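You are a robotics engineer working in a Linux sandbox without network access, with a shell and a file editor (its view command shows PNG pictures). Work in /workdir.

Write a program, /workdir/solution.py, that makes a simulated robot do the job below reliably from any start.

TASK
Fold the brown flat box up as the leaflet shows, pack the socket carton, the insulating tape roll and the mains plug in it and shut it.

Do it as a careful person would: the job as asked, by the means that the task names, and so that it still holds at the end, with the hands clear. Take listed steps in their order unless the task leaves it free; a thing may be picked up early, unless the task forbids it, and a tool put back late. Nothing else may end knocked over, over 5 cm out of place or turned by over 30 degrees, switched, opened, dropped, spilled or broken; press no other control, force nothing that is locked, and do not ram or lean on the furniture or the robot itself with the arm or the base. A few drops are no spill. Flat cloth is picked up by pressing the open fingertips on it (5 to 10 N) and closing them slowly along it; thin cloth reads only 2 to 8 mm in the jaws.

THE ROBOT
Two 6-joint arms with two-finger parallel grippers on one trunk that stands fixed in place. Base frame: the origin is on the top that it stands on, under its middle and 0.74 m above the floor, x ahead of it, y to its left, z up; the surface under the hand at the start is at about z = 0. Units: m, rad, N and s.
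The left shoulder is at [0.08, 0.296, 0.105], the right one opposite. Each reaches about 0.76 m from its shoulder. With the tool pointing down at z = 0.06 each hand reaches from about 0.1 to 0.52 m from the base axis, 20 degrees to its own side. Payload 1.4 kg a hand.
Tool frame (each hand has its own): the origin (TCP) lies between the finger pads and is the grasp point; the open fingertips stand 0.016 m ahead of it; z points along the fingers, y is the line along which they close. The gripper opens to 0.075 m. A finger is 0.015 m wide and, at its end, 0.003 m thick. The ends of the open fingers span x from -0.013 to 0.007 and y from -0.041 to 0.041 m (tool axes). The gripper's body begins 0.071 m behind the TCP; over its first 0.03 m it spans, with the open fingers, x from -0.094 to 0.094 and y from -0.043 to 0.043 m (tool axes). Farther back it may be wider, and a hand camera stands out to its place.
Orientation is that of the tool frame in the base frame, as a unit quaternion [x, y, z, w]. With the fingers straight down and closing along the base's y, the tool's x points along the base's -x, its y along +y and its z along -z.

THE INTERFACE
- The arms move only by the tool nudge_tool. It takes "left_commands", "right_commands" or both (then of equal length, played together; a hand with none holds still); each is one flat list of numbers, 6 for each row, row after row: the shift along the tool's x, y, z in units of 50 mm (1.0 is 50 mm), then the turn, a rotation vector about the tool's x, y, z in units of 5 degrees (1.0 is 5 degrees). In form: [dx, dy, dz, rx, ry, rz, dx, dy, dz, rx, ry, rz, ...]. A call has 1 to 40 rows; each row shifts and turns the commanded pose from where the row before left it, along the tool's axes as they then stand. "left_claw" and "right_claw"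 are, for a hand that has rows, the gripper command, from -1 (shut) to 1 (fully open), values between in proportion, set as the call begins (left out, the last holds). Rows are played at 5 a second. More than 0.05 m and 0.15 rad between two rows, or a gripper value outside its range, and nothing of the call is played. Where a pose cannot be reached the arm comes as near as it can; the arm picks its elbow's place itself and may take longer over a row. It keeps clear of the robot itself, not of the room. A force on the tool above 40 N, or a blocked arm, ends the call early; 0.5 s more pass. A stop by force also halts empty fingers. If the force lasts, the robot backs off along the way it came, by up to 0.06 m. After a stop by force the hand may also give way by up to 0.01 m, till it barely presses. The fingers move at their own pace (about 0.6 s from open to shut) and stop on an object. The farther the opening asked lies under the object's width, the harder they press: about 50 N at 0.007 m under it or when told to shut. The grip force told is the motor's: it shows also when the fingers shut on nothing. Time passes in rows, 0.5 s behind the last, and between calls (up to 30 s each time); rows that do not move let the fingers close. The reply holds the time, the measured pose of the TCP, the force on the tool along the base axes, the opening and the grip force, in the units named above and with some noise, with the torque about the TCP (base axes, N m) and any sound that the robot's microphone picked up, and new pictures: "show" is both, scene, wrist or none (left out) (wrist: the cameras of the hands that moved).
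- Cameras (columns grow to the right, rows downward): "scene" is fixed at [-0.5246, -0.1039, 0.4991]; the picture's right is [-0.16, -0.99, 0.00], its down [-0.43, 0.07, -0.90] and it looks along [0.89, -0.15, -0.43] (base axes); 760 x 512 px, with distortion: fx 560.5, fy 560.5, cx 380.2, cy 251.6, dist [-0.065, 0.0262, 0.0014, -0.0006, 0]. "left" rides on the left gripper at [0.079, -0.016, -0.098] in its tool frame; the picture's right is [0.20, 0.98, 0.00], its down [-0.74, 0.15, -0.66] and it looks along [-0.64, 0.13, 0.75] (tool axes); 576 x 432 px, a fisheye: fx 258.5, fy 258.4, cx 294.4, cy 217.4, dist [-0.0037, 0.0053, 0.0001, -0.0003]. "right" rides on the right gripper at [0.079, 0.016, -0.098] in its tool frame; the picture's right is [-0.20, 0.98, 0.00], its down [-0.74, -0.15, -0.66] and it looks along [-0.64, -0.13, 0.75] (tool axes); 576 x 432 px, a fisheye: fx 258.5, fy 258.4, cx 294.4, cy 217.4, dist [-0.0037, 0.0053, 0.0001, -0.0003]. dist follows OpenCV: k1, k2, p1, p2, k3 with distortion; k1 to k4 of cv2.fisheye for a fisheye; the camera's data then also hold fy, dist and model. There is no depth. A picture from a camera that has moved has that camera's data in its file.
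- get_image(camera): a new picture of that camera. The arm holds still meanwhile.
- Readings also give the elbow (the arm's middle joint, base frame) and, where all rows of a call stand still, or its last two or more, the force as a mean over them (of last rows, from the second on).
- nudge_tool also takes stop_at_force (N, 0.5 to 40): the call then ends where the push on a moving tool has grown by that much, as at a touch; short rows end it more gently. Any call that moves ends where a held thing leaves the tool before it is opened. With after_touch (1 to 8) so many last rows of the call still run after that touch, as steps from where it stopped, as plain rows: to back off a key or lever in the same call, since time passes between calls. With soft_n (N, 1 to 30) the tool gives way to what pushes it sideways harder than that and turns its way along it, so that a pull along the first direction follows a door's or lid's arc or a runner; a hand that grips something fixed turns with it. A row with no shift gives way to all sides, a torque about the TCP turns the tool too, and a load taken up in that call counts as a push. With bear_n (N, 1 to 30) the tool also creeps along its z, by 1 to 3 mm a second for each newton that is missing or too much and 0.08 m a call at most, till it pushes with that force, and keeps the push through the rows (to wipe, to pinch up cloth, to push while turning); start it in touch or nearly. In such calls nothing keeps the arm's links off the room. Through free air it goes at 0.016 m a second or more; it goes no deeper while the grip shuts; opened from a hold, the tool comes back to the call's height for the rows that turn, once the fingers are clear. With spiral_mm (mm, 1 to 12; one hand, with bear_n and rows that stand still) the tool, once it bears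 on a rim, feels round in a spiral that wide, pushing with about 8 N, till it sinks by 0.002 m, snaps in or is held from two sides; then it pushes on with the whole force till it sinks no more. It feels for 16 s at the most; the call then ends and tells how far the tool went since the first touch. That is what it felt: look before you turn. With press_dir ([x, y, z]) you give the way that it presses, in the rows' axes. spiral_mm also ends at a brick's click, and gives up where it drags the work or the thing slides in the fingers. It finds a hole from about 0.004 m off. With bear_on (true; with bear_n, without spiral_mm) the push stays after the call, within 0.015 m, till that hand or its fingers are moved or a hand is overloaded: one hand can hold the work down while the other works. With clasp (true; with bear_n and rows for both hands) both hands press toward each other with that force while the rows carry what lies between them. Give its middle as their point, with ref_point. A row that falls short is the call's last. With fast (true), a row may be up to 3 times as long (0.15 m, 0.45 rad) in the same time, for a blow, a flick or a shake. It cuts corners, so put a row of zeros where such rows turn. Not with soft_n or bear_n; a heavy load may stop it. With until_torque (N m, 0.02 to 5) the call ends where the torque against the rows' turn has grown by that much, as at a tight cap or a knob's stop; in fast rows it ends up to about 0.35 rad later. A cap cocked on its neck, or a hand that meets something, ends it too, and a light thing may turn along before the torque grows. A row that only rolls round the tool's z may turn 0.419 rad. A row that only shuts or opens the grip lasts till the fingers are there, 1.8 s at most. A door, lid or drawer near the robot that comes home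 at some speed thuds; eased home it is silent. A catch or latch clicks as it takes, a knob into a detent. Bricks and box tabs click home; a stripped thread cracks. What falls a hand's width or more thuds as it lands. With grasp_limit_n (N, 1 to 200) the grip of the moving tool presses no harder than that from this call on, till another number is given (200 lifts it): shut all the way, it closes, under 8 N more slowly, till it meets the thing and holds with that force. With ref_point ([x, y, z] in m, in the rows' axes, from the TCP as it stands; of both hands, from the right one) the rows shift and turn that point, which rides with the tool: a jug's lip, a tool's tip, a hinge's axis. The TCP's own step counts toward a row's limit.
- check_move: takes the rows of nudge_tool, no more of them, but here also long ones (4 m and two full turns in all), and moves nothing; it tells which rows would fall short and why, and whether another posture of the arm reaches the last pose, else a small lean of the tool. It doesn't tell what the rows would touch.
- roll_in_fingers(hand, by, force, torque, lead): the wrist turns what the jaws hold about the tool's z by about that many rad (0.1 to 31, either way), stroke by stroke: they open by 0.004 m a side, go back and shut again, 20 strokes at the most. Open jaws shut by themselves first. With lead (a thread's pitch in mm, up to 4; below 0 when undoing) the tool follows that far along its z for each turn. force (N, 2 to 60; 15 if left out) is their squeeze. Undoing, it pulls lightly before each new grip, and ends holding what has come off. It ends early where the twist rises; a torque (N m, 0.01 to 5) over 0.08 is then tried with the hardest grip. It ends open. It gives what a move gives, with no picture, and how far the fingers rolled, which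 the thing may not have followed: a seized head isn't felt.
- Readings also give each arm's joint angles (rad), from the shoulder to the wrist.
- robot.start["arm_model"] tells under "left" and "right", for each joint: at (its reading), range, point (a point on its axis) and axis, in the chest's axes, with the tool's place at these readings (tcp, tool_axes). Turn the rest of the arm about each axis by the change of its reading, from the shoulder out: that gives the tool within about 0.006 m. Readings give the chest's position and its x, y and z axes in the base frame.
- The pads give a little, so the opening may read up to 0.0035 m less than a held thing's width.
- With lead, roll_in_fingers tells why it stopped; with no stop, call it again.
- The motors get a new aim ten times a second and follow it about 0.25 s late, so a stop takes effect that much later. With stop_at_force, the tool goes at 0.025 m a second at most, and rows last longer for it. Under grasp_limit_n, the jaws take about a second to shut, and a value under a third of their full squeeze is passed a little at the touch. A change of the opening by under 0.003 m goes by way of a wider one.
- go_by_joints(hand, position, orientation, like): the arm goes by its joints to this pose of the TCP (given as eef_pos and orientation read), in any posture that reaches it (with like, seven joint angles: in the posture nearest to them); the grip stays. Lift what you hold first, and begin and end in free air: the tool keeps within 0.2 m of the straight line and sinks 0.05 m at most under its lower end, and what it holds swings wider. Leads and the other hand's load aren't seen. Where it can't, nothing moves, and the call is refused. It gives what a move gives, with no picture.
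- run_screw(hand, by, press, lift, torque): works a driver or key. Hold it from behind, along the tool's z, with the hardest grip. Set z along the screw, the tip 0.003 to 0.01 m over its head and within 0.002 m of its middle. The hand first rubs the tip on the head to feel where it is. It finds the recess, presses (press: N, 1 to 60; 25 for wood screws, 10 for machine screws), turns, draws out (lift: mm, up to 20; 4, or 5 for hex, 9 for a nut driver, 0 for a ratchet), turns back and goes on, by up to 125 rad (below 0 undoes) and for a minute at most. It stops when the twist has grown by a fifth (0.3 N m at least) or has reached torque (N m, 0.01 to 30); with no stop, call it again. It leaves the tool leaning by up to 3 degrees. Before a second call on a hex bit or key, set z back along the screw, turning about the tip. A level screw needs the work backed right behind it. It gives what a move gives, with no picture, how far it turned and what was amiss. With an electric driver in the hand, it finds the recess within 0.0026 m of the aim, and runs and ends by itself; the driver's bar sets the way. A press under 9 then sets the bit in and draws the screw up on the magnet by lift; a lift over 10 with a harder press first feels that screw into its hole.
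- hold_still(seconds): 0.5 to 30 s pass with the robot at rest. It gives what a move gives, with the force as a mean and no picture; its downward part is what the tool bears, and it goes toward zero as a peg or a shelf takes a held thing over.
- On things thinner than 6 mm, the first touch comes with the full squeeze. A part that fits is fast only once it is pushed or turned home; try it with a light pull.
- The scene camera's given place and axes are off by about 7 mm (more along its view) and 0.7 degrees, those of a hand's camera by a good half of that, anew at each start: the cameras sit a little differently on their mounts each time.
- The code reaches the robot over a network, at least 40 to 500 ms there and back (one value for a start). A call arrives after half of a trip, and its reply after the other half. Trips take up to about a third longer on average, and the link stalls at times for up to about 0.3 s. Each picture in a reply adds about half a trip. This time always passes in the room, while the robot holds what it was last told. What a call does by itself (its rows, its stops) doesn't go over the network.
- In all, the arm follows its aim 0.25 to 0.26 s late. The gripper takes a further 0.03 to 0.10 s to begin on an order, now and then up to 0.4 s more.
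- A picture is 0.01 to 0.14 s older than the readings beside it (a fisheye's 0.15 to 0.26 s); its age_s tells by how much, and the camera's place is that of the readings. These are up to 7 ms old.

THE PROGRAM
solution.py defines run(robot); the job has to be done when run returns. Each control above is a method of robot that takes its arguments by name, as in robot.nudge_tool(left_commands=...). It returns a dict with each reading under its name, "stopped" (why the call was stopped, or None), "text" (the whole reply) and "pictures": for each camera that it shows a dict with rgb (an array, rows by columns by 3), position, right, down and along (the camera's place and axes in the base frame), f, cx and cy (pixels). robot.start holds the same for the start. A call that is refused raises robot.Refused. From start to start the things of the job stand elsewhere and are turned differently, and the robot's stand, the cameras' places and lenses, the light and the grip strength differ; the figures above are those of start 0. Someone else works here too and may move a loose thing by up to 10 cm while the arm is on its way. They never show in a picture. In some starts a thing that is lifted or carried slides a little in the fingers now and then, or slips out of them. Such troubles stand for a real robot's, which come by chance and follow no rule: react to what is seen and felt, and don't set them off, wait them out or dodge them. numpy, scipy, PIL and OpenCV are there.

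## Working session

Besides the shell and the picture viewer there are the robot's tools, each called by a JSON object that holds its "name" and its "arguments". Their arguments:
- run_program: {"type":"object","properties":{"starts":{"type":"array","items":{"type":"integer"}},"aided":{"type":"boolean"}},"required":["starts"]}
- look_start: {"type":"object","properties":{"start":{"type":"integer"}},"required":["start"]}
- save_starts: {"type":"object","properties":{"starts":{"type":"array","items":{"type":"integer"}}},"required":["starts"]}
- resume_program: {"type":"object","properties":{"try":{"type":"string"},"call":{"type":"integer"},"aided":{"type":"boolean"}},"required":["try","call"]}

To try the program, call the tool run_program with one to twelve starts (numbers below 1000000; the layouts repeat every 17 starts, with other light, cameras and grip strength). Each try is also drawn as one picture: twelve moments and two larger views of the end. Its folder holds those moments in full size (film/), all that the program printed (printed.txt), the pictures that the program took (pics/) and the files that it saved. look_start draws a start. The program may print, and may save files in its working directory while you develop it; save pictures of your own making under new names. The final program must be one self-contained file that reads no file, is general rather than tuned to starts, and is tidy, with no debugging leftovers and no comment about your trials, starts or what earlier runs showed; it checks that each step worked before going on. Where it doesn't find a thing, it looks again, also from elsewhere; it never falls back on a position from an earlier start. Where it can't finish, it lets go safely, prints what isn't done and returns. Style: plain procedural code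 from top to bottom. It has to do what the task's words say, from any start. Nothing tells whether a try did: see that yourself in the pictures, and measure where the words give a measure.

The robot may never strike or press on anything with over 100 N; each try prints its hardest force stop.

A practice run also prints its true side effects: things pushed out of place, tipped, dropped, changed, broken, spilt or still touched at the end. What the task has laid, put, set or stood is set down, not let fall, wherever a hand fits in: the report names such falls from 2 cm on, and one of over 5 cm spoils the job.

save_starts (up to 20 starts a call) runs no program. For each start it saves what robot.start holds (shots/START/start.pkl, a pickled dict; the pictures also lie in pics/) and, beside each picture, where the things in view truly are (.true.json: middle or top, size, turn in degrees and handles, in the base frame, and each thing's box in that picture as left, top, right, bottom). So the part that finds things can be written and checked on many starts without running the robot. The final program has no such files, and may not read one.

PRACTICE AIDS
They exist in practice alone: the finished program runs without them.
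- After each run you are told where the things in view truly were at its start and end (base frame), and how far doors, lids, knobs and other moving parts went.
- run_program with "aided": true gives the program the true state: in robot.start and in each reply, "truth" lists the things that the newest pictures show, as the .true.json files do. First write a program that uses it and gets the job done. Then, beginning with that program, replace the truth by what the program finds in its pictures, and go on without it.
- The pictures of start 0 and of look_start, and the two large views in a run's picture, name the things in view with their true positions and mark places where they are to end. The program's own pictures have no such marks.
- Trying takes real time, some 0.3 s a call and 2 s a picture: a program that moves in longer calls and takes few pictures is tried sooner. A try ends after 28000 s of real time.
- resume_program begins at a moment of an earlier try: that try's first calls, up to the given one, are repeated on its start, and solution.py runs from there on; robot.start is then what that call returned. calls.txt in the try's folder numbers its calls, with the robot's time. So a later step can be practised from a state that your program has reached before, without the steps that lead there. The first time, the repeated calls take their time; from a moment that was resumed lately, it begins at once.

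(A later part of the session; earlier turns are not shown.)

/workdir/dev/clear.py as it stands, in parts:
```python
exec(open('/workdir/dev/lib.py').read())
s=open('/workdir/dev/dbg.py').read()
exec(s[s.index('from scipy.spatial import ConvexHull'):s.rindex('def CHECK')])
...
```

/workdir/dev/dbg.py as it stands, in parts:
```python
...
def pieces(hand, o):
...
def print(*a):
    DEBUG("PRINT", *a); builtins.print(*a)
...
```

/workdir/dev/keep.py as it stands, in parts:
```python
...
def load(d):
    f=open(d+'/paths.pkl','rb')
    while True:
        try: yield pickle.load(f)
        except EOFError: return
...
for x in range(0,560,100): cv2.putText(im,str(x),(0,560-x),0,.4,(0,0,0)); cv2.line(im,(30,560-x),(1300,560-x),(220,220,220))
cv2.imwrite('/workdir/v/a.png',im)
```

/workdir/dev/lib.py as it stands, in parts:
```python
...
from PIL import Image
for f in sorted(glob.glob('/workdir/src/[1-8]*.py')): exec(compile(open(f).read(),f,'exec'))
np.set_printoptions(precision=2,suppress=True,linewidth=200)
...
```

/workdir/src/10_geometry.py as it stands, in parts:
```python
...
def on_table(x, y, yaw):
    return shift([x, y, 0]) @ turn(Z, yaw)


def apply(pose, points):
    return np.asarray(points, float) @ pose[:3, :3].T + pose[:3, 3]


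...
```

```bash
cd /workdir && ./sm 111 | cut -c1-220; ./nm 111 | cut -c1-170; ./sec 111_start119 'pack.0' 170 | head -90
```

```text
111_start114:  | The box is folded, packed and shut.  end 520 t 1137.0
111_start115:  | The box is folded, packed and shut.  end 474 t 1191.7
111_start116:  | The box is folded, packed and shut.  end 495 t 1061.5
111_start117:  | The box is folded, packed and shut.  end 496 t 1112.0
111_start118: fold_ears(1,) 193  | The box is folded, packed and shut.  end 482 t 1156.3
111_start119: pack(1,) 617 pack(2,) 1110 pack(3,) 1176 pack(4,) 1238  | Trouble: the box could not be taken by its front wall Trouble: the box could not be taken by its front wall Trouble: the box could not be taken by i
111_start120:  | The box is folded, packed and shut.  end 473 t 1048.8
111_start121:  | The box is folded, packed and shut.  end 493 t 1145.1
111_start114 drags 1 carries 8 unseen 0 tucks 1 milk 1 press 0 puts r[-55 -1 8.8] l[-2 1 10.2] l[54 -2 6.7] 
   ! 73 [('left hand out of reach, approached as far as the arm can', "row 4 (row 4: the arm would meet the robot's body; short by 0.025 m and 0.07 ra
111_start115 drags 1 carries 5 unseen 0 tucks 1 milk 1 press 0 puts r[-57 4 6.9] l[-2 0 8.6] l[53 -2 8.1] 
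111_start116 drags 2 carries 6 unseen 0 tucks 1 milk 1 press 0 puts r[-55 0 6.7] l[-2 1 7.8] l[54 0 8.3] 
111_start117 drags 2 carries 6 unseen 0 tucks 1 milk 1 press 0 puts r[-55 0 7.3] l[-3 0 10.1] l[54 0 8.1] 
111_start118 drags 2 carries 5 unseen 0 tucks 1 milk 1 press 0 puts r[-57 2 6.9] l[-1 1 8.2] l[54 1 8.7] r[-2 1 10.9] 
111_start119 drags 5 carries 36 unseen 2 tucks 0 milk 1 press 603 puts l[56 -1 4.2] r[2 -2 10.4] l[338 53 31.2] 
   ! 84 [('stopped', 'stopped in row 8 (left hand): the arm was blocked; the commanded pose is now the measured one'), ('stopped in row 8 (left hand)'
   ! 478 [('stopped', 'stopped in row 6 (left hand): the arm was blocked; the commanded pose is now the measured one'), ('stopped in row 6 (left hand)
   ! 498 [('stopped', 'stopped in row 5 (left hand): the arm was blocked (forearm on something outside); the commanded pose is now the measured one'),
   ! 499 [('hardest press of base, trunk or arm so far', '34 N')]
111_start120 drags 2 carries 5 unseen 0 tucks 1 milk 0 press 0 puts r[-57 0 6.0] l[-1 -1 7.6] l[56 0 8.1] 
111_start121 drags 1 carries 6 unseen 0 tucks 1 milk 1 press 0 puts r[-56 -1 7.9] l[-2 -1 9.1] l[53 1 8.1] 
MARK pack(0,) 419 t 1086.3
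   ~ 420 brown flat box [0.315, -0.166, 0.002] -> [0.3, 0.0, 0.003] 1
422 slid r[-20 -58 16.7] F[1 -1 1] o8.6 |   tilt 1
431 fit [288.   -3.5  89.8] err [-1.5  0.8  0.9] 
  item 437 socket carton [238.5 339.5 -40. ] 0.55 err [  -4.9    1.8 -179.8]
carry socket carton left [238.5 339.5   4. ] [ 0.  0. -1.] 34 off [ 1.4 -1.4 -2.5]
   ~ 440 socket carton [0.24, 0.34, 0.013] -> [0.291, 0.244, 0.061] 
  held 33.4 sag 6.141751246544622
   ~ 441 socket carton [0.291, 0.244, 0.061] -> [0.294, 0.056, 0.068] 
   ~ 442 socket carton [0.294, 0.056, 0.068] -> [0.292, 0.055, 0.016] 
442 put l[56 -1 4.2] F[-1 -2 2] o33.4 |   
  item 446 socket carton [290.  57.  -1.] 0.51 err [  -0.7    1.3 -179.8]
451 fit [289.2  -1.5  89.8] err [-0.4  0.8  0.9] 
  item 453 socket carton [291.  60.   1.] 0.84 err [   0.3    4.3 -177.8]
  item 457 tape roll [ 518.5 -598.   -11. ] 0.54 err [  7.8  -2.2 -99.8]
carry tape roll right [ 518.9 -598.     7.9] [ 0.6  0.  -0.8] 57 off [ 2.5 -0.2 -0.1]
   ~ 460 insulating tape roll [0.526, -0.589, 0.009] -> [0.355, -0.161, 0.061] 1
   L 460 since 61 [0.613, -0.128, 0.133] -> [0.629, -0.129, 0.133] -55.0 [0.3012, 0.312, 0.1348] [0.3526, -0.1551, 0.0795] ['pack', 'carry', 'set_down', 'move', 'play', '
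  held 55.599999999999994 sag 4.569861229704763
   ~ 461 insulating tape roll [0.355, -0.161, 0.061] -> [0.294, -0.004, 0.07] 
   ~ 462 insulating tape roll [0.294, -0.004, 0.07] -> [0.296, -0.002, 0.015] 
462 put r[2 -2 10.4] F[1 -0 -0] o55.6 |   
  item 466 tape roll [292.   1.  26.] 0.58 err [  -0.5    6.3 -150.8]
471 fit [289.2  -2.5  89.5] err [-0.4 -0.2  0.6] 
  item 473 socket carton [293.  61.   5.] 0.84 err [   2.3    5.3 -173.8]
  item 473 tape roll [292.  -6.   6.] 0.59 err [  -0.5   -0.7 -170.8]
  item 477 mains plug [340.5 329.5 135. ] 0.85 err [-0.8 -1.3  1.2]
   ! 478 [('stopped', 'stopped in row 6 (left hand): the arm was blocked; the commanded pose is now the measured one'), ('stopped in row 6 (left hand)', 'the arm was bloc
carry mains plug left [341.2 328.8   5.5] [ 0.1 -0.1 -1. ] 36 off [ 23.3 -12.   39.8]
  item 482 mains plug [342.5 328.  134. ] 0.84 err [ 1.2 -2.8  0.2]
491 fit [289.8  -1.4  89.8] err [0.3 0.9 0.9] 
  item 493 socket carton [292.  62. 186.] 0.88 err [1.3 6.3 7.2]
  item 493 tape roll [292.  -7.  16.] 0.57 err [  -0.5   -1.7 -160.8]
  item 497 mains plug [341. 331. 136.] 0.89 err [-0.3  0.2  2.2]
   ! 498 [('stopped', 'stopped in row 5 (left hand): the arm was blocked (forearm on something outside); the commanded pose is now the measured one'), ('hardest press of 
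carry mains plug left [341. 331.   4.] [ 0.  0. -1.] 60 off [ -9.4 -20.7  81.2]
   ! 499 [('hardest press of base, trunk or arm so far', '34 N')]
   ! 500 [('hardest press of base, trunk or arm so far', '34 N')]
   ! 501 [('hardest press of base, trunk or arm so far', '34 N')]
  item 502 mains plug [342. 329. 134.] 0.83 err [ 0.7 -1.8  0.2]
   ! 503 [('hardest press of base, trunk or arm so far', '34 N')]
   ! 504 [('hardest press of base, trunk or arm so far', '34 N')]
   ! 505 [('hardest press of base, trunk or arm so far', '34 N')]
   ! 506 [('hardest press of base, trunk or arm so far', '34 N')]
   ! 507 [('hardest press of base, trunk or arm so far', '34 N')]
   ! 508 [('hardest press of base, trunk or arm so far', '34 N')]
511 fit [289.2  -1.6  89.9] err [-0.4  0.7  1.1] 
  item 513 socket carton [291.  60.   0.] 0.86 err [   0.3    4.3 -178.8]
  item 513 tape roll [292.  -6.  23.] 0.59 err [  -0.5   -0.7 -153.8]
   ! 514 [('hardest press of base, trunk or arm so far', '34 N')]
   ! 516 [('hardest press of base, trunk or arm so far', '34 N')]
  item 517 mains plug [341.5 331.  136. ] 0.89 err [0.2 0.2 2.2]
   ! 518 [('stopped', 'stopped in row 4 (left hand): the arm was blocked (forearm on something outside); the commanded pose is now the measured one'), ('hardest press of 
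carry mains plug left [341.5 331.    4. ] [ 0.  0. -1.] 60 off [-15.  -21.   84.3]
   ! 519 [('hardest press of base, trunk or arm so far', '34 N')]
   ! 520 [('hardest press of base, trunk or arm so far', '34 N')]
   ! 521 [('hardest press of base, trunk or arm so far', '34 N')]
  item 522 mains plug [342. 329. 136.] 0.97 err [ 0.7 -1.8  2.2]
   ! 523 [('hardest press of base, trunk or arm so far', '34 N')]
   ! 524 [('hardest press of base, trunk or arm so far', '34 N')]
   ! 525 [('hardest press of base, trunk or arm so far', '34 N')]
   ! 526 [('hardest press of base, trunk or arm so far', '34 N')]
   ! 527 [('hardest press of base, trunk or arm so far', '34 N')]
   ! 528 [('hardest press of base, trunk or arm so far', '34 N')]
531 fit [289.8  -0.9  90.2] err [0.3 1.4 1.4] 
  item 533 socket carton [293.  61. 182.] 0.87 err [2.3 5.3 3.2]
  item 533 tape roll [296.   1.  28.] 0.57 err [   3.5    6.3 -148.8]
   ! 534 [('hardest press of base, trunk or arm so far', '34 N')]
   ! 536 [('hardest press of base, trunk or arm so far', '34 N')]
  item 537 mains plug [341. 329. 134.] 0.84 err [-0.3 -1.8  0.2]
   ! 538 [('stopped', 'stopped in row 4 (left hand): the arm was blocked; the commanded pose is now the measured one'), ('hardest press of base, trunk or arm so far', '34
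carry mains plug left [341.7 328.3   5.5] [ 0.1 -0.1 -1. ] 36 off [ 14.9 -11.3  62.4]
   ! 539 [('hardest press of base, trunk or arm so far', '34 N')]
   ! 540 [('hardest press of base, trunk or arm so far', '34 N')]
   ! 541 [('hardest press of base, trunk or arm so far', '34 N')]
  item 542 mains plug [342. 328. 134.] 0.84 err [ 0.7 -2.8  0.2]
   ! 543 [('hardest press of base, trunk or arm so far', '34 N')]
   ! 544 [('hardest press of base, trunk or arm so far', '34 N')]
   ! 545 [('hardest press of base, trunk or arm so far', '34 N')]
   ! 546 [('hardest press of base, trunk or arm so far', '34 N')]
   ! 547 [('hardest press of base, trunk or arm so far', '34 N')]
   ! 548 [('hardest press of base, trunk or arm so far', '34 N')]
551 fit [289.2  -1.4  90. ] err [-0.4  0.9  1.2] 
  item 553 socket carton [291.  60. 181.] 0.85 err [0.3 4.3 2.2]
  item 553 tape roll [292.5  -6.   12. ] 0.58 err [  -0.    -0.7 -164.8]
   ! 554 [('hardest press of base, trunk or arm so far', '34 N')]
   ! 556 [('hardest press of base, trunk or arm so far', '34 N')]
  item 557 mains plug [341. 331. 136.] 0.86 err [-0.3  0.2  2.2]
   ! 558 [('stopped', 'stopped in row 3 (left hand): the arm was blocked (forearm on something outside); the commanded pose is now the measured one'), ('hardest press of 
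carry mains plug left [341. 331.   4.] [ 0.  0. -1.] 60 off [-21.6 -20.9  89.5]
```

```bash
cd /workdir && ./sec 111_start119 'prepare' 200 | grep -vE "^calib|^ \[|^blank" | head -60; ./sec 111_start114 prepare 200 | grep -E "carry|put|!"
```

```text
MARK prepare(0,) 0 t 0.0
survey 18 views llllllrrrrrrrrrslr
gauge [-9.8 -3.6 -0.7]
  item 46 socket carton [  47.5 -104.   -70. ] 0.76 err [ -0.3  -1.2 179.7]
  item 47 tape roll [ 512.5 -594.5   41. ] 0.61 err [ -0.5  -0.2 -48.3]
  item 48 mains plug [ 583.  -357.5  -19. ] 0.98 err [   7.2   -4.5 -171.3]
  item 52 mains plug [ 588. -362.  153.] 0.85 err [12.2 -9.   0.7]
carry mains plug right [ 589.3 -362.6    6.8] [ 0.4 -0.2 -0.9] 36 off [-1.9  1.3 -1. ]
   ~ 55 mains plug [0.585, -0.348, 0.011] -> [0.347, -0.092, 0.048] 2
  held 35.3 sag 0.8203070230837497
   ~ 56 mains plug [0.347, -0.092, 0.048] -> [0.216, 0.003, 0.047] 1
   ~ 57 mains plug [0.216, 0.003, 0.047] -> [0.216, 0.003, 0.011] 1
57 put r[-173 -283 5.1] F[-6 -4 1] o35.3 |   
  item 61 mains plug [221.    0.5 178. ] 0.89 err [11.  -0.8 -1.3]
  item 66 socket carton [  48.5 -102.   -70. ] 0.74 err [  0.7   0.8 179.7]
carry socket carton left [  48.5 -102.     4. ] [ 0.  0. -1.] 56 off [-0.9 -0.4  3.5]
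   ~ 69 socket carton [0.055, -0.101, 0.013] -> [0.297, 0.188, 0.05] 
  held 55.4 sag 0.0
   ~ 70 socket carton [0.297, 0.188, 0.05] -> [0.242, 0.34, 0.048] 
   ~ 71 socket carton [0.242, 0.34, 0.048] -> [0.24, 0.34, 0.013] 
71 put l[-412 -521 5.8] F[3 -0 3] o55.4 |   
  item 75 socket carton [238.5 338.5 -40. ] 0.77 err [  0.6   1.5 179.7]
  item 80 mains plug [217.    1.5 179. ] 0.92 err [ 7.   0.2 -0.3]
carry mains plug left [217.    1.5   4. ] [ 0.  0. -1.] 36 off [0.6 0.1 3.1]
   ~ 83 mains plug [0.216, 0.004, 0.01] -> [0.306, 0.175, 0.044] 
  held 35.0 sag 1.1827775202347937
   ~ 84 mains plug [0.306, 0.175, 0.044] -> [0.318, 0.33, 0.047] 
   ! 84 [('stopped', 'stopped in row 8 (left hand): the arm was blocked; the commanded pose is now the measured one'), ('stopped in row 8 (left hand)', 'the arm was blocked; the commanded pose is now 
   ~ 85 mains plug [0.318, 0.33, 0.047] -> [0.219, 0.003, 0.048] 
   ~ 88 mains plug [0.218, 0.003, 0.048] -> [0.216, 0.005, 0.013] 
  item 92 mains plug [220.    3.5 180. ] 0.90 err [8.  1.2 0.7]
  item 99 mains plug [219.   3. 179.] 0.91 err [ 7.   0.7 -0.3]
carry mains plug left [219.   3.   4.] [ 0.  0. -1.] 36 off [ 0.9 -1.9  1.9]
   ~ 102 mains plug [0.217, 0.005, 0.01] -> [0.307, 0.176, 0.044] 
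  held 35.4 sag 1.5117270885358778
   ~ 103 mains plug [0.307, 0.176, 0.044] -> [0.316, 0.334, 0.047] 
   ~ 106 mains plug [0.316, 0.337, 0.048] -> [0.339, 0.337, 0.032] 6
106 put l[-485 -445 24.6] F[16 5 7] o35.4 |   
   ~ 107 mains plug [0.339, 0.337, 0.032] -> [0.338, 0.335, 0.01] 
  item 110 mains plug [342. 328. 135.] 0.82 err [ 6.1 -2.9  0.7]
   ! 113 [('left hand would fall short', 'row 4, 5, 6, 7, 8, 9, 10, 11, 12, 13, 14, 15, 16, 17, 18, 19, 20, 21, 22, 23, 24, 25 (row 4: the arm would meet the other arm; short by 0.089 m and 0.122 rad;
   ! 114 [('right hand would fall short', "row 36 (row 36: the arm would meet the robot's body; short by 0.007 m and 0.0 rad; no clear posture reaches the last pose from here; it does with the tool tu
   ~ 117 brown flat box [0.294, -0.321, 0.002] -> [0.291, -0.201, 0.002] 
drag [-14.2 134.9 -55. ] 6
   ~ 126 brown flat box [0.291, -0.201, 0.002] -> [0.276, -0.089, 0.002] 
drag [-22.1 129.6 -55. ] 11.0
   ~ 135 brown flat box [0.276, -0.089, 0.002] -> [0.248, 0.0, 0.002] 
drag [-22.9 103.1 -55. ] 16.0
   ~ 144 brown flat box [0.247, 0.0, 0.002] -> [0.27, 0.016, 0.002] 
drag [ 25.2  12.6 -15.1] 19.62004484843317
   ~ 153 brown flat box [0.27, 0.016, 0.002] -> [0.254, -0.005, 0.002] 
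drag [-27.1 -27.1   0. ] 14.62004484843317
survey 19 views llllllrrrrrrrrslrllllllllrrrrrrrrslr
gauge [-3.5 -2.5 -1.2]
carry socket carton right [ 292. -360.    4.] [ 0.  0. -1.] 34 off [ 2.7 -0.2  1.2]
60 put r[-284 -66 8.5] F[1 -1 5] o33.3 |   
carry mains plug left [124.1 223.3   5.5] [-0.2  0.1 -1. ] 36 off [0.8 0.5 2.5]
   ! 73 [('left hand out of reach, approached as far as the arm can', "row 4 (row 4: the arm would meet the robot's body; short by 0.025 m and 0.07 rad)")]
carry mains plug left [125.  221.5   5.5] [-0.2  0.1 -1. ] 36 off [-0.5  1.5  0.8]
91 put l[391 -28 8.0] F[0 0 2] o35.1 |   
carry tape roll left [271. 147.   4.] [ 0.  0. -1.] 57 off [-0.6  0.9  1.7]
105 put l[397 -113 6.0] F[0 -2 4] o55.7 |   
```

View /workdir/runs/111_start119/film.png

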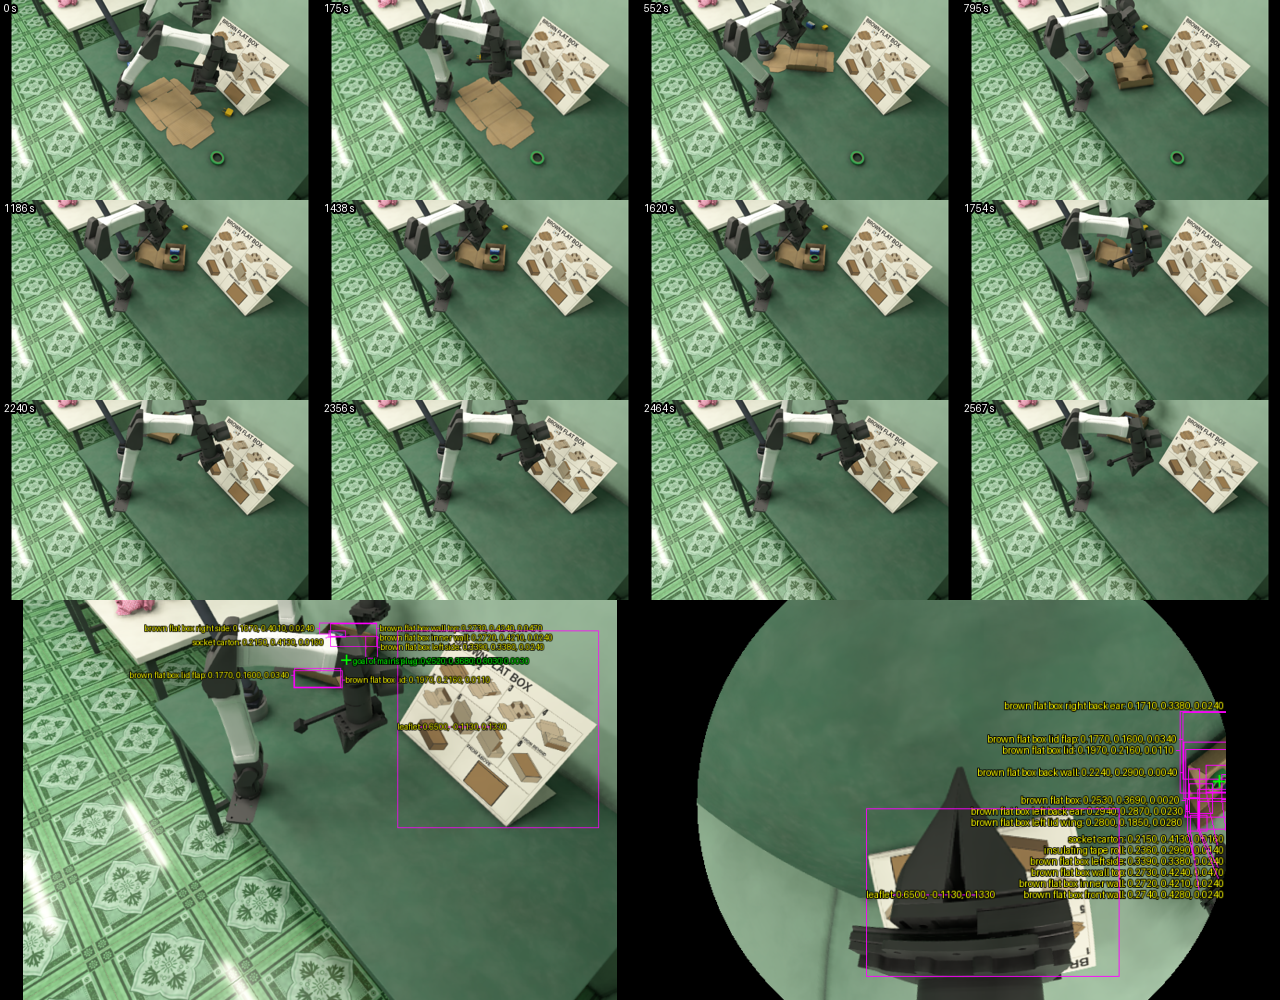

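```bash
cd /workdir && grep -E "^   L" runs/111_start119/log.txt | cut -c1-200 | head; grep -E "~.*flat box" runs/111_start119/log.txt | tail -8; grep -B12 -A3 "put l.338" runs/111_start119/log.txt | grep -v hardest | cut -c1-150; cat > dev/leaf2.py <<'E'
import sys,pickle,numpy as np,cv2,glob,json
src=''.join(open(f).read() for f in sorted(glob.glob('/workdir/src/[1-8]*.py')))+open('/workdir/dev/dbg.py').read()
exec(src)
def load(d):
    f=open(d+'/paths.pkl','rb')
    while True:
        try: yield pickle.load(f)
        except EOFError: return
im=np.full((900,1100,3),255,np.uint8)
px=lambda p:np.c_[300-p[:,1],900-p[:,0]].astype(np.int32)
d=sys.argv[1]
for m in sorted(glob.glob(d+'/m*.pkl'),key=lambda p:int(p.split('/m')[-1][:-4]))[:2]:
    t=pickle.load(open(m,'rb'))[1].get('leaflet')
    if not t: continue
    print(t)
    c=np.array(t['centre'])*1000;s=np.array(t['size'])*500
    cv2.polylines(im,[px(apply(on_table(*c[:2],t['yaw']),np.array([[1,1,0],[1,-1,0],[-1,-1,0],[-1,1,0]])*s))],True,(0,0,0),2)
for step,call,paths,op,box in load(d):
    if not int(sys.argv[2])<=call+1<=int(sys.argv[3]): continue
    for h,path in paths.items():
        for pose in path:
            for piece in pieces(h,op[h]):
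                p=apply(pose,piece); z=p[:,2].min()
                cv2.polylines(im,[cv2.convexHull(px(p))],True,(0,0,255) if z<70 else (0,180,0) if z<140 else (255,120,0))
for y in range(-700,301,100): cv2.putText(im,str(y),(290-y,890),0,.4,(0,0,0)); cv2.line(im,(300-y,0),(300-y,870),(220,220,220))
for x in range(0,900,100): cv2.putText(im,str(x),(0,900-x),0,.4,(0,0,0)); cv2.line(im,(30,900-x),(1100,900-x),(220,220,220))
cv2.imwrite('/workdir/v/a.png',im)
E
python3 dev/leaf2.py runs/111_start119 50 57; grep -h leaflet -A12 shots/0/pics/*scene.true.json 2>/dev/null | tr -d '\n ' | cut -c1-300
```

```text
   L 460 since 61 [0.613, -0.128, 0.133] -> [0.629, -0.129, 0.133] -55.0 [0.3012, 0.312, 0.1348] [0.3526, -0.1551, 0.0795] ['pack', 'carry', 'set_down', 'move', 'play', 'play']
   L 1111 since 1110 [0.629, -0.129, 0.133] -> [0.632, -0.129, 0.133] -55.0 [0.3823, 0.0683, 0.1638] [0.6463, -0.2506, 0.1203] ['pack', 'take_box', 'travel', 'move', 'play', 'play']
   L 1112 since 1111 [0.632, -0.129, 0.133] -> [0.634, -0.127, 0.133] -54.0 [0.3826, 0.0675, 0.1639] [0.6308, -0.2597, 0.0669] ['logged', 'pack', 'take_box', 'move', 'play', 'play']
   L 1113 since 1112 [0.634, -0.127, 0.133] -> [0.636, -0.123, 0.133] -54.0 [0.3825, 0.0674, 0.1638] [0.646, -0.26, 0.0972] ['logged', 'pack', 'take_box', 'set_jaws', 'play', 'play']
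   L 1130 since 1129 [0.636, -0.123, 0.133] -> [0.637, -0.122, 0.133] -54.0 [0.3826, 0.0685, 0.1642] [0.6268, -0.2528, 0.0565] ['do_step', 'logged', 'pack', 'take_box', 'travel', 'wait']
   L 1145 since 1144 [0.638, -0.122, 0.133] -> [0.64, -0.122, 0.133] -53.0 [0.3833, 0.0694, 0.1636] [0.6457, -0.2488, 0.0977] ['pack', 'take_box', 'travel', 'move', 'play', 'play']
   L 1146 since 1145 [0.64, -0.122, 0.133] -> [0.644, -0.117, 0.133] -52.0 [0.3833, 0.0694, 0.1636] [0.6617, -0.2535, 0.0935] ['logged', 'pack', 'take_box', 'move', 'play', 'play']
   L 1162 since 1161 [0.644, -0.116, 0.133] -> [0.646, -0.115, 0.133] -51.0 [0.3854, 0.0719, 0.1634] [0.6385, -0.2471, 0.0555] ['logged', 'pack', 'take_box', 'set_jaws', 'play', 'play']
   L 1224 since 1223 [0.647, -0.115, 0.133] -> [0.648, -0.114, 0.133] -50.0 [0.3874, 0.0755, 0.1638] [0.6352, -0.2363, 0.0508] ['logged', 'pack', 'take_box', 'set_jaws', 'play', 'play']
   ~ 308 brown flat box [0.287, -0.035, 0.002] -> [0.294, -0.117, 0.002] 
   ~ 360 brown flat box [0.297, -0.123, 0.002] -> [0.31, -0.156, 0.003] 1
   ~ 373 brown flat box [0.314, -0.167, 0.003] -> [0.309, -0.136, 0.002] 
   ~ 388 brown flat box [0.31, -0.135, 0.002] -> [0.318, -0.164, 0.002] 1
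   ~ 420 brown flat box [0.315, -0.166, 0.002] -> [0.3, 0.0, 0.003] 1
   ~ 858 brown flat box [0.293, 0.001, 0.001] -> [0.316, 0.138, 0.002] 
   ~ 859 brown flat box [0.316, 0.138, 0.002] -> [0.267, 0.272, 0.002] 
   ~ 886 brown flat box [0.263, 0.276, 0.001] -> [0.274, 0.339, 0.002] 
   ~ 858 brown flat box [0.293, 0.001, 0.001] -> [0.316, 0.138, 0.002] 
   ~ 858 socket carton [0.293, 0.059, 0.016] -> [0.309, 0.202, 0.051] 1
   ~ 858 insulating tape roll [0.296, -0.002, 0.011] -> [0.319, 0.129, 0.012] 
  held 55.0 sag 1.0676423263470625
   ~ 859 brown flat box [0.316, 0.138, 0.002] -> [0.267, 0.272, 0.002] 
   ~ 859 socket carton [0.309, 0.202, 0.051] -> [0.24, 0.337, 0.053] 1
   ~ 859 insulating tape roll [0.319, 0.129, 0.012] -> [0.275, 0.263, 0.012] 
   F 860 30 [('left', [3.4, -1.4, 29.8])] ['carry', 'set_down', 'move']
860 put l[338 53 31.2] F[-1 -3 30] o55.0 | wt=89 iw=90 bw=21 off [-22. 274.  52.] 
   ~ 861 socket carton [0.238, 0.336, 0.041] -> [0.238, 0.336, 0.017] 1
{'name': 'leaflet', 'centre': [0.613, -0.128, 0.133], 'size': [0.42, 0.193, 0.265], 'yaw': -53.0, 'tilt': 0, 'foot_top_z': [0.0, 0.265], 'call': 61}
```

View /workdir/v/a.png

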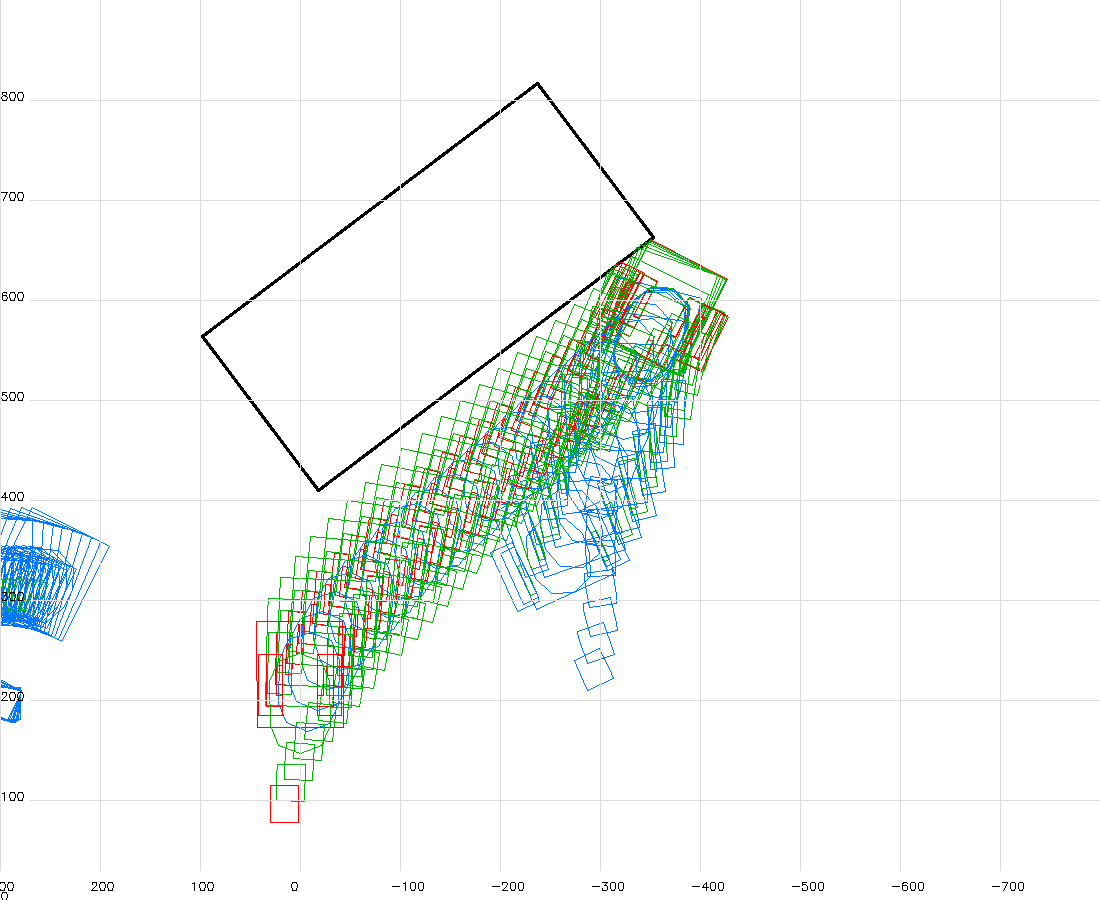

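```bash
cd /workdir && ls src dev && wc -l src/*.py && cat src/65_carry.py src/85_job.py
```

```text
dev:
base0.py
base1.py
base2.py
blank.npy
clear.py
col.py
crops.py
d1.py
d2.py
d3.py
dbg.py
dbg_old.py
dry.py
e1.py
e2.py
e3.py
e4.py
e5.py
e6.py
ed.py
errfit.py
errfit2.py
exp.py
exp1.py
exp_lift.py
exp_views.py
hook.py
hook2.py
keep.py
kin.py
last
leaf.py
leaf2.py
lib.py
peek.py
peek2.py
plans.py
plans2.py
pnp.py
pv.py
reg.py
sight.pkl
solution_102.py
src_old
steps.py
t1.py
t10.py
t11.py
t12.py
t2.py
t20.py
t21.py
t22.py
t23.py
t24.py
t25.py
t26.py
t27.py
t28.py
t29.py
t3.py
t4.py
t5.py
t6.py
t7.py
t8.py
t9.py
tab2.py
tools.py
track.py

src:
10_geometry.py
20_arms.py
30_cameras.py
40_blank.py
50_model.py
55_fit.py
60_items.py
65_carry.py
70_tray.py
75_lid.py
80_pack.py
85_job.py
   94 src/10_geometry.py
  225 src/20_arms.py
  109 src/30_cameras.py
  185 src/40_blank.py
   61 src/50_model.py
  109 src/55_fit.py
   94 src/60_items.py
  224 src/65_carry.py
  333 src/70_tray.py
   87 src/75_lid.py
  137 src/80_pack.py
   82 src/85_job.py
 1740 total
# ---------------------------------------------------------------- carrying the three things

GRIPS = {CARTON: [(0, 34), (180, 34), (90, 56), (270, 56)],
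         PLUG: [(0, 36), (180, 36), (25, 60), (-25, 60), (155, 60), (205, 60), (90, 72), (270, 72)],
         TAPE: [(angle, 57) for angle in range(0, 360, 20)]}
LEANS = (0, 12, -12, 24, -24, 34, 44)
HOVER = 70


def see_item(name, views):
    """Note where the pictures show a thing; tell whether they do."""
    likeness = np.array([spot_item(name, view) for view in views])
    total = cv2.blur(np.sum(np.clip(likeness - 0.2, 0, 0.4), axis=0), (3, 3))
    row, column = np.unravel_index(total.argmax(), total.shape)
    if total.max() < 0.06:
        DEBUG("  unseen", name, round(likeness.max(), 2))
        return False
    state["items"][name] = fit_item(name, views[likeness[:, row, column].argmax()], PLAN[row, column])
    ITEM(name, likeness[:, row, column].max())
    return True


def find_item(name, views=None):
    rest(*HANDS)
    if not see_item(name, views or [take_view(camera) for camera in CAMERAS]) and not see_item(name, look_around()):
        raise GiveUp(f"the {name} is not to be seen")


def grip_pose(name, point, side, lean):
    """The hand round a thing that stands at this point, with the hand camera toward the heading side."""
    toward = np.array([cos(side), sin(side), 0])
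    along, middle = leaning(-toward, lean), SOLIDS[name][0][:, 2].mean()
    return aim(point + middle * Z + along * (middle - 4 - 7 * sin(abs(lean))) / cos(lean), along, toward)


def clears_rim(pose):
    """Whether the fingers' edges stay inside the rim of the box."""
    tips, roots = apply(inv(box_frame()) @ pose, [[[7, 0, 0], [-6, 0, 0]], [[7, 0, -52], [-50, 0, -52]]])
    at_rim = tips + (roots - tips) * (47 - tips[:, 2:]) / (roots - tips)[:, 2:]
    return np.all(np.abs(at_rim[:, :2]) < (82, 45))


def leans_out(pose):
    """Whether the wrist stands far out beyond the fingertips, where a wall may be."""
    tip, wrist = norm(apply(pose, [[0, 0, 0], [-CRANK, 0, -230]])[:, :2] - (150, 0), axis=1)
    return wrist > max(tip + 55, 380)


def outside_box(points):
    """How far points are outside the box's floor; less than 0 inside it."""
    return np.max(np.abs(apply(inv(box_frame()), points)[..., :2]) - (91, 61), axis=-1)


def grip_cost(name, hand, pose, width):
    """How awkward a pose is: for the arm, and for the open fingers among the other things and the box's walls."""
    tips = apply(pose, np.outer((1, -1), (width / 2 + 14) * Y))
    gaps = [norm(tips[:, :2] - place[:2], axis=1).min() - 34 for other, place in state["items"].items() if other != name]
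    gaps += [np.min(np.sign(outside_box(pose[:3, 3])) * outside_box(tips)) - 4, (base_gap(hand, pose) - 25) / 3]
    sticks_out = max(np.abs(apply(pose, HAND_CORNERS)[:, 1]).max() - 410, 0)
    strain = 6 * abs(inverse(hand, pose)[0][5]) + norm(pose[:3, 3] - SHOULDER[hand]) / 30
    return strain + sticks_out / 3 - 4 * min(*gaps, 0)


def can_serve(hand, pose):
    return SIGN[hand] * pose[1, 3] > -135 and all(reachable(hand, shift(z * Z) @ pose, 0) for z in (0, HOVER))


def plan_carry(name, goals):
    """For the first goal (x, y, z, yaw) that can be served: the hand, its two poses and the width gripped."""
    x, y, yaw = state["items"][name]
    middle, picks = np.array([x, y, 3.0 * (outside_box([x, y, 0]) < 0)]), []
    for hand, lean, (angle, width) in product(HANDS, LEANS, GRIPS[name]):
        outward = (middle - SHOULDER[hand]) * (1, 1, 0)
        pick = grip_pose(name, middle + unit(outward) * np.clip(102 - norm(outward), 0, 14), yaw + angle, lean)
        if can_serve(hand, pick):
            picks.append((abs(lean) + width + grip_cost(name, hand, pick, width), hand, pick, lean, angle, width))
    for *point, goal_yaw in goals:
        plans = []
        for (cost, hand, pick, lean, angle, width), flip in product(picks, (0, 180)):
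            put = grip_pose(name, np.array(point), goal_yaw + flip + angle * (name != TAPE), lean)
            if (clears_rim(put) if point[2] else not leans_out(put)) and can_serve(hand, put):
                plans.append((cost + grip_cost(name, hand, put, 0), hand, pick, put, width))
        for _, hand, pick, put, width in sorted(plans, key=lambda plan: plan[0])[:30]:
            if allowed(hand, [shift(z * Z) @ pose for pose in (pick, put) for z in (HOVER, -3, 36)]):
                return hand, pick, put, width
    raise GiveUp(f"no hand can carry the {name}")


def take_item(name, hand, pick, width):
    """Look at a thing from above and, if it is still there, grip it; tell whether the hand holds it."""
    expected = state["items"][name]
    travel({hand: [shift(HOVER * Z) @ pick] * 4, OTHER[hand]: [rest_pose(OTHER[hand], 310, 0)]}, {hand: OPEN})
    if not see_item(name, [take_view(hand)]):
        return False
    *moved, twist = state["items"][name] - expected
    twist = 0 if name == TAPE else wrap(2 * twist) / 2
    if norm(moved) > 22 or abs(twist) > 15:
        return False
    pick = shift([*moved, 0]) @ turn(Z, twist, (*expected[:2], 0)) @ pick
    move({hand: [shift(35 * Z) @ pick, pick]}, 80, {hand: min(width + 30, OPEN)})
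    DEBUG("carry", name, hand, pick[:3, 3], pick[:3, 2], width, "off", (true_pose(hand) - pick)[:3, 3])
    return true_pose(hand)[2, 3] < pick[2, 3] + 8 and 15 < set_jaws(hand, 0) < 62


def set_down(hand, put, clearance):
    """Take what the hand holds low over the table, at last with this clearance, and lower it till it stands."""
    pick = true_pose(hand)
    near = swung(hand, pick, put, max(1 - 170 / norm(put[:3, 3] - pick[:3, 3]), 0))
    low, high = pick[2, 3] + 36, pick[2, 3] + clearance
    going = move({hand: [at_height(pick, low), at_height(near, low), at_height(near, high)]}, 130, between=swung)
    sag = np.clip(high - true_pose(hand)[2, 3], 0, 10)
    DEBUG("  held", read_opening(hand), "sag", sag)
    if going and move({hand: [at_height(pose, high + sag) for pose in (near, put)]}, 130, between=swung):
        catch_up({hand: put})
        move({hand: [at_height(goal_pose(hand), put[2, 3] + z) for z in (8, -2, -2)]}, 60)
        ANG("put", hand)
    elif read_opening(hand) > 15:
        travel({hand: [at_height(pick, true_pose(hand)[2, 3])]})
        move({hand: [pick]}, 60)


def carry(name, goals, clearance=36):
    """One try at setting a thing down at a goal. Afterwards its place is known anew."""
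    rest(*HANDS)
    hand, pick, put, width = plan_carry(name, goals)
    if take_item(name, hand, pick, width):
        set_down(hand, put, clearance)
    set_jaws(hand, min(read_opening(hand) + 9, OPEN))
    rise(hand, height=HOVER + 5)
    set_jaws(hand, OPEN)
    if not see_item(name, [take_view(hand)]):
        find_item(name)


# ---------------------------------------------------------------- making room

FLAT_PLACE = np.array([250.0, 0, 90])
PARKING = [(x, side * y, 0, side * 140) for y in (338, 430, 530) for x in (238, 322) for side in (1, -1)]
HANDOVER = [(x, y, 0, 0) for y in (0, 60, -60, 120, -120) for x in (220, 300)]


def change_of_place(start, goal):
    return np.r_[goal[:2] - start[:2], wrap(goal[2] - start[2])]


def gap_to_blank(point, parts):
    """How far a point keeps from the blank at these parts of its way to the work place."""
    frames = [on_table(*box_place() + part * change_of_place(box_place(), FLAT_PLACE)) for part in parts]
    outlines = [np.float32(apply(frame, OUTLINE)[:, :2]) for frame in frames]
    return -max(cv2.pointPolygonTest(outline, (float(point[0]), float(point[1])), True) for outline in outlines)


def under_hands(point, margin):
    """Whether a point lies where the hands work low over the table."""
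    return -285 - 50 * (point[0] > 310 - margin) - margin < point[1] < 285 + margin


def in_the_way(point, margin):
    return under_hands(point, margin) or gap_to_blank(point, np.linspace(0, 1, 20)) < margin


def free_spots(name, spots, margin):
    """Those of the spots that are bare table, this far from the box, and clear of the three things."""
    bare = mean_in_ring(state["table"], 0, 18) > 0.95
    return [spot for spot in spots if bare[cell_of(spot)] and gap_to_blank(spot, [0]) > margin and
            all(norm(spot[:2] - place[:2]) > (40 if other == name else 82) for other, place in state["items"].items())]


def make_room(hinders, margin):
    """Set aside the things that hinder by this test."""
    for _ in range(14):
        names = [name for name, place in state["items"].items() if hinders(place, margin)]
        if not names:
            return rest(*HANDS)
        name = max(names, key=lambda name: abs(state["items"][name][1]))
        spots = sorted(PARKING, key=lambda spot: abs(spot[1] - state["items"][name][1]))
        carry(name, free_spots(name, [spot for spot in spots if not hinders(spot, 50)] + HANDOVER, 45))
    raise GiveUp("the things could not be set aside")


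def drag_stroke(hand, frames):
    """Poses of a fingertip that comes down on the hand's own side of the blank and rides on it through these frames."""
    strokes = []
    for ahead, lean, camera_side in product((0, 50, 100), (25, 38, 12, 0), (-X, SIGN[hand] * Y - X)):
        spot = frames[3][:3, :3].T @ [ahead, 80 * SIGN[hand], 4]
        path = [aim(apply(frame, spot), leaning(-SIGN[hand] * Y, lean), camera_side) for frame in frames]
        if all(reachable(hand, pose) for pose in path):
            drag = [pressing(hand, b, 7 * unit((b - a)[:3, 3]) - 9 * Z) for a, b in zip(path[:1] + path, path)]
            strokes.append([shift(z * Z) @ path[0] for z in (45, 3)] + drag)
    if not strokes:
        raise GiveUp("the hands do not reach the flat box")
    return next((stroke for stroke in strokes if allowed(hand, stroke, "robot's body")), strokes[0])


def stroke_length(change):
    return norm(change * (1, 1, 1.4))


def drag_blank(place, creep):
    """One stroke that slides the blank toward the work place, longer by what fingertips creep on card."""
    change = change_of_place(place, FLAT_PLACE)
    change *= 1.12 + creep / stroke_length(change)
    change /= max(1, abs(change[2]) / 55, norm(change[:2]) / 220)
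    frames = [on_table(*place + part * change) for part in np.linspace(0, 1, 7)]
    strokes = {hand: drag_stroke(hand, frames) for hand in HANDS}
    if travel({hand: stroke[:1] for hand, stroke in strokes.items()}, dict.fromkeys(HANDS, 0)):
        move({hand: stroke[1:] for hand, stroke in strokes.items()}, 70)
    DEBUG("drag", change, creep)
    rise(*HANDS)


def bring_blank():
    place, creep = box_place(), 6
    for _ in range(12):
        wanted = change_of_place(place, FLAT_PLACE)
        if np.all(np.abs(wanted) < (11, 16, 5)):
            return
        drag_blank(place, creep)
        place, _ = look_for_blank()
        missing = (change_of_place(place, FLAT_PLACE) * (1, 1, 2)) @ wanted / stroke_length(wanted)
        creep = np.clip(creep + np.clip(missing / 2, -5, 5), 0, 30)
    raise GiveUp("the flat box could not be slid between the arms")




# ---------------------------------------------------------------- the job

def prepare(attempt):
    """Calibrate on the flat box, clear the space between the arms and slide the box there."""
    views = survey()
    for name in SOLIDS:
        find_item(name, views)
    state["table"] |= bare_table(views)
    make_room(in_the_way, 40)
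    bring_blank()
    state["table"] |= bare_table(survey())
    return box_is_at(FLAT_PLACE)


STEPS = [
    ("laying the flat box between the arms", prepare),
    ("folding the right side", fold_side, 1),
    ("folding the left side", fold_side, -1),
    ("folding the ears", fold_ears),
    ("turning the box", turn_box),
    ("creasing the front wall", crease_front),
    ("locking the front wall", lock_front),
    ("raising the back wall", raise_lid),
    *((f"folding the {name}", fold_tab, name) for name in TABS),
    ("packing the three things", pack),
    ("shutting the box", shut),
]


def begin(robot):
    state.update(robot=robot, reply=robot.start, adrift=set(HANDS), errors=unpack_errors(np.zeros(42)),
                 clicks=0, casts={}, sightings=[], places=[], table=False, items={}, box=dict.fromkeys(PANELS, 0.0))
    state["command"] = {hand: read_pose(hand) for hand in HANDS}


def let_go():
    """Take all push off, open the fingers and bring each hand back to rest."""
    for hand in HANDS:
        with suppress(state["robot"].Refused):
            move({hand: [true_pose(hand)]})
            set_jaws(hand, min(read_opening(hand) + 18, OPEN))
            rise(hand, height=130)
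    for hand in HANDS:
        with suppress(state["robot"].Refused):
            rest(hand)


def clear_again():
    """Look for the things anew and set aside what has come to lie under the hands."""
    let_go()
    with suppress(GiveUp):
        for name in SOLIDS:
            find_item(name)
        make_room(under_hands, 20)
    look()


def do_step(step, arguments):
    """Try a step until its own check passes."""
    for attempt in range(5):
        try:
            if attempt == 2 and step not in (prepare, pack, shut):
                clear_again()
            if step(*arguments, attempt):
                return True
        except (GiveUp, state["robot"].Refused) as trouble:
            print("Trouble:", trouble)
            let_go()
    return False


def run(robot):
    begin(robot)
    for index, (_, step, *arguments) in enumerate(STEPS):
        if not do_step(step, arguments):
            let_go()
            print("Not done:", "; ".join(text for text, *_ in STEPS[index:]))
            return
    rest(*HANDS)
    print("The box is folded, packed and shut.")
```

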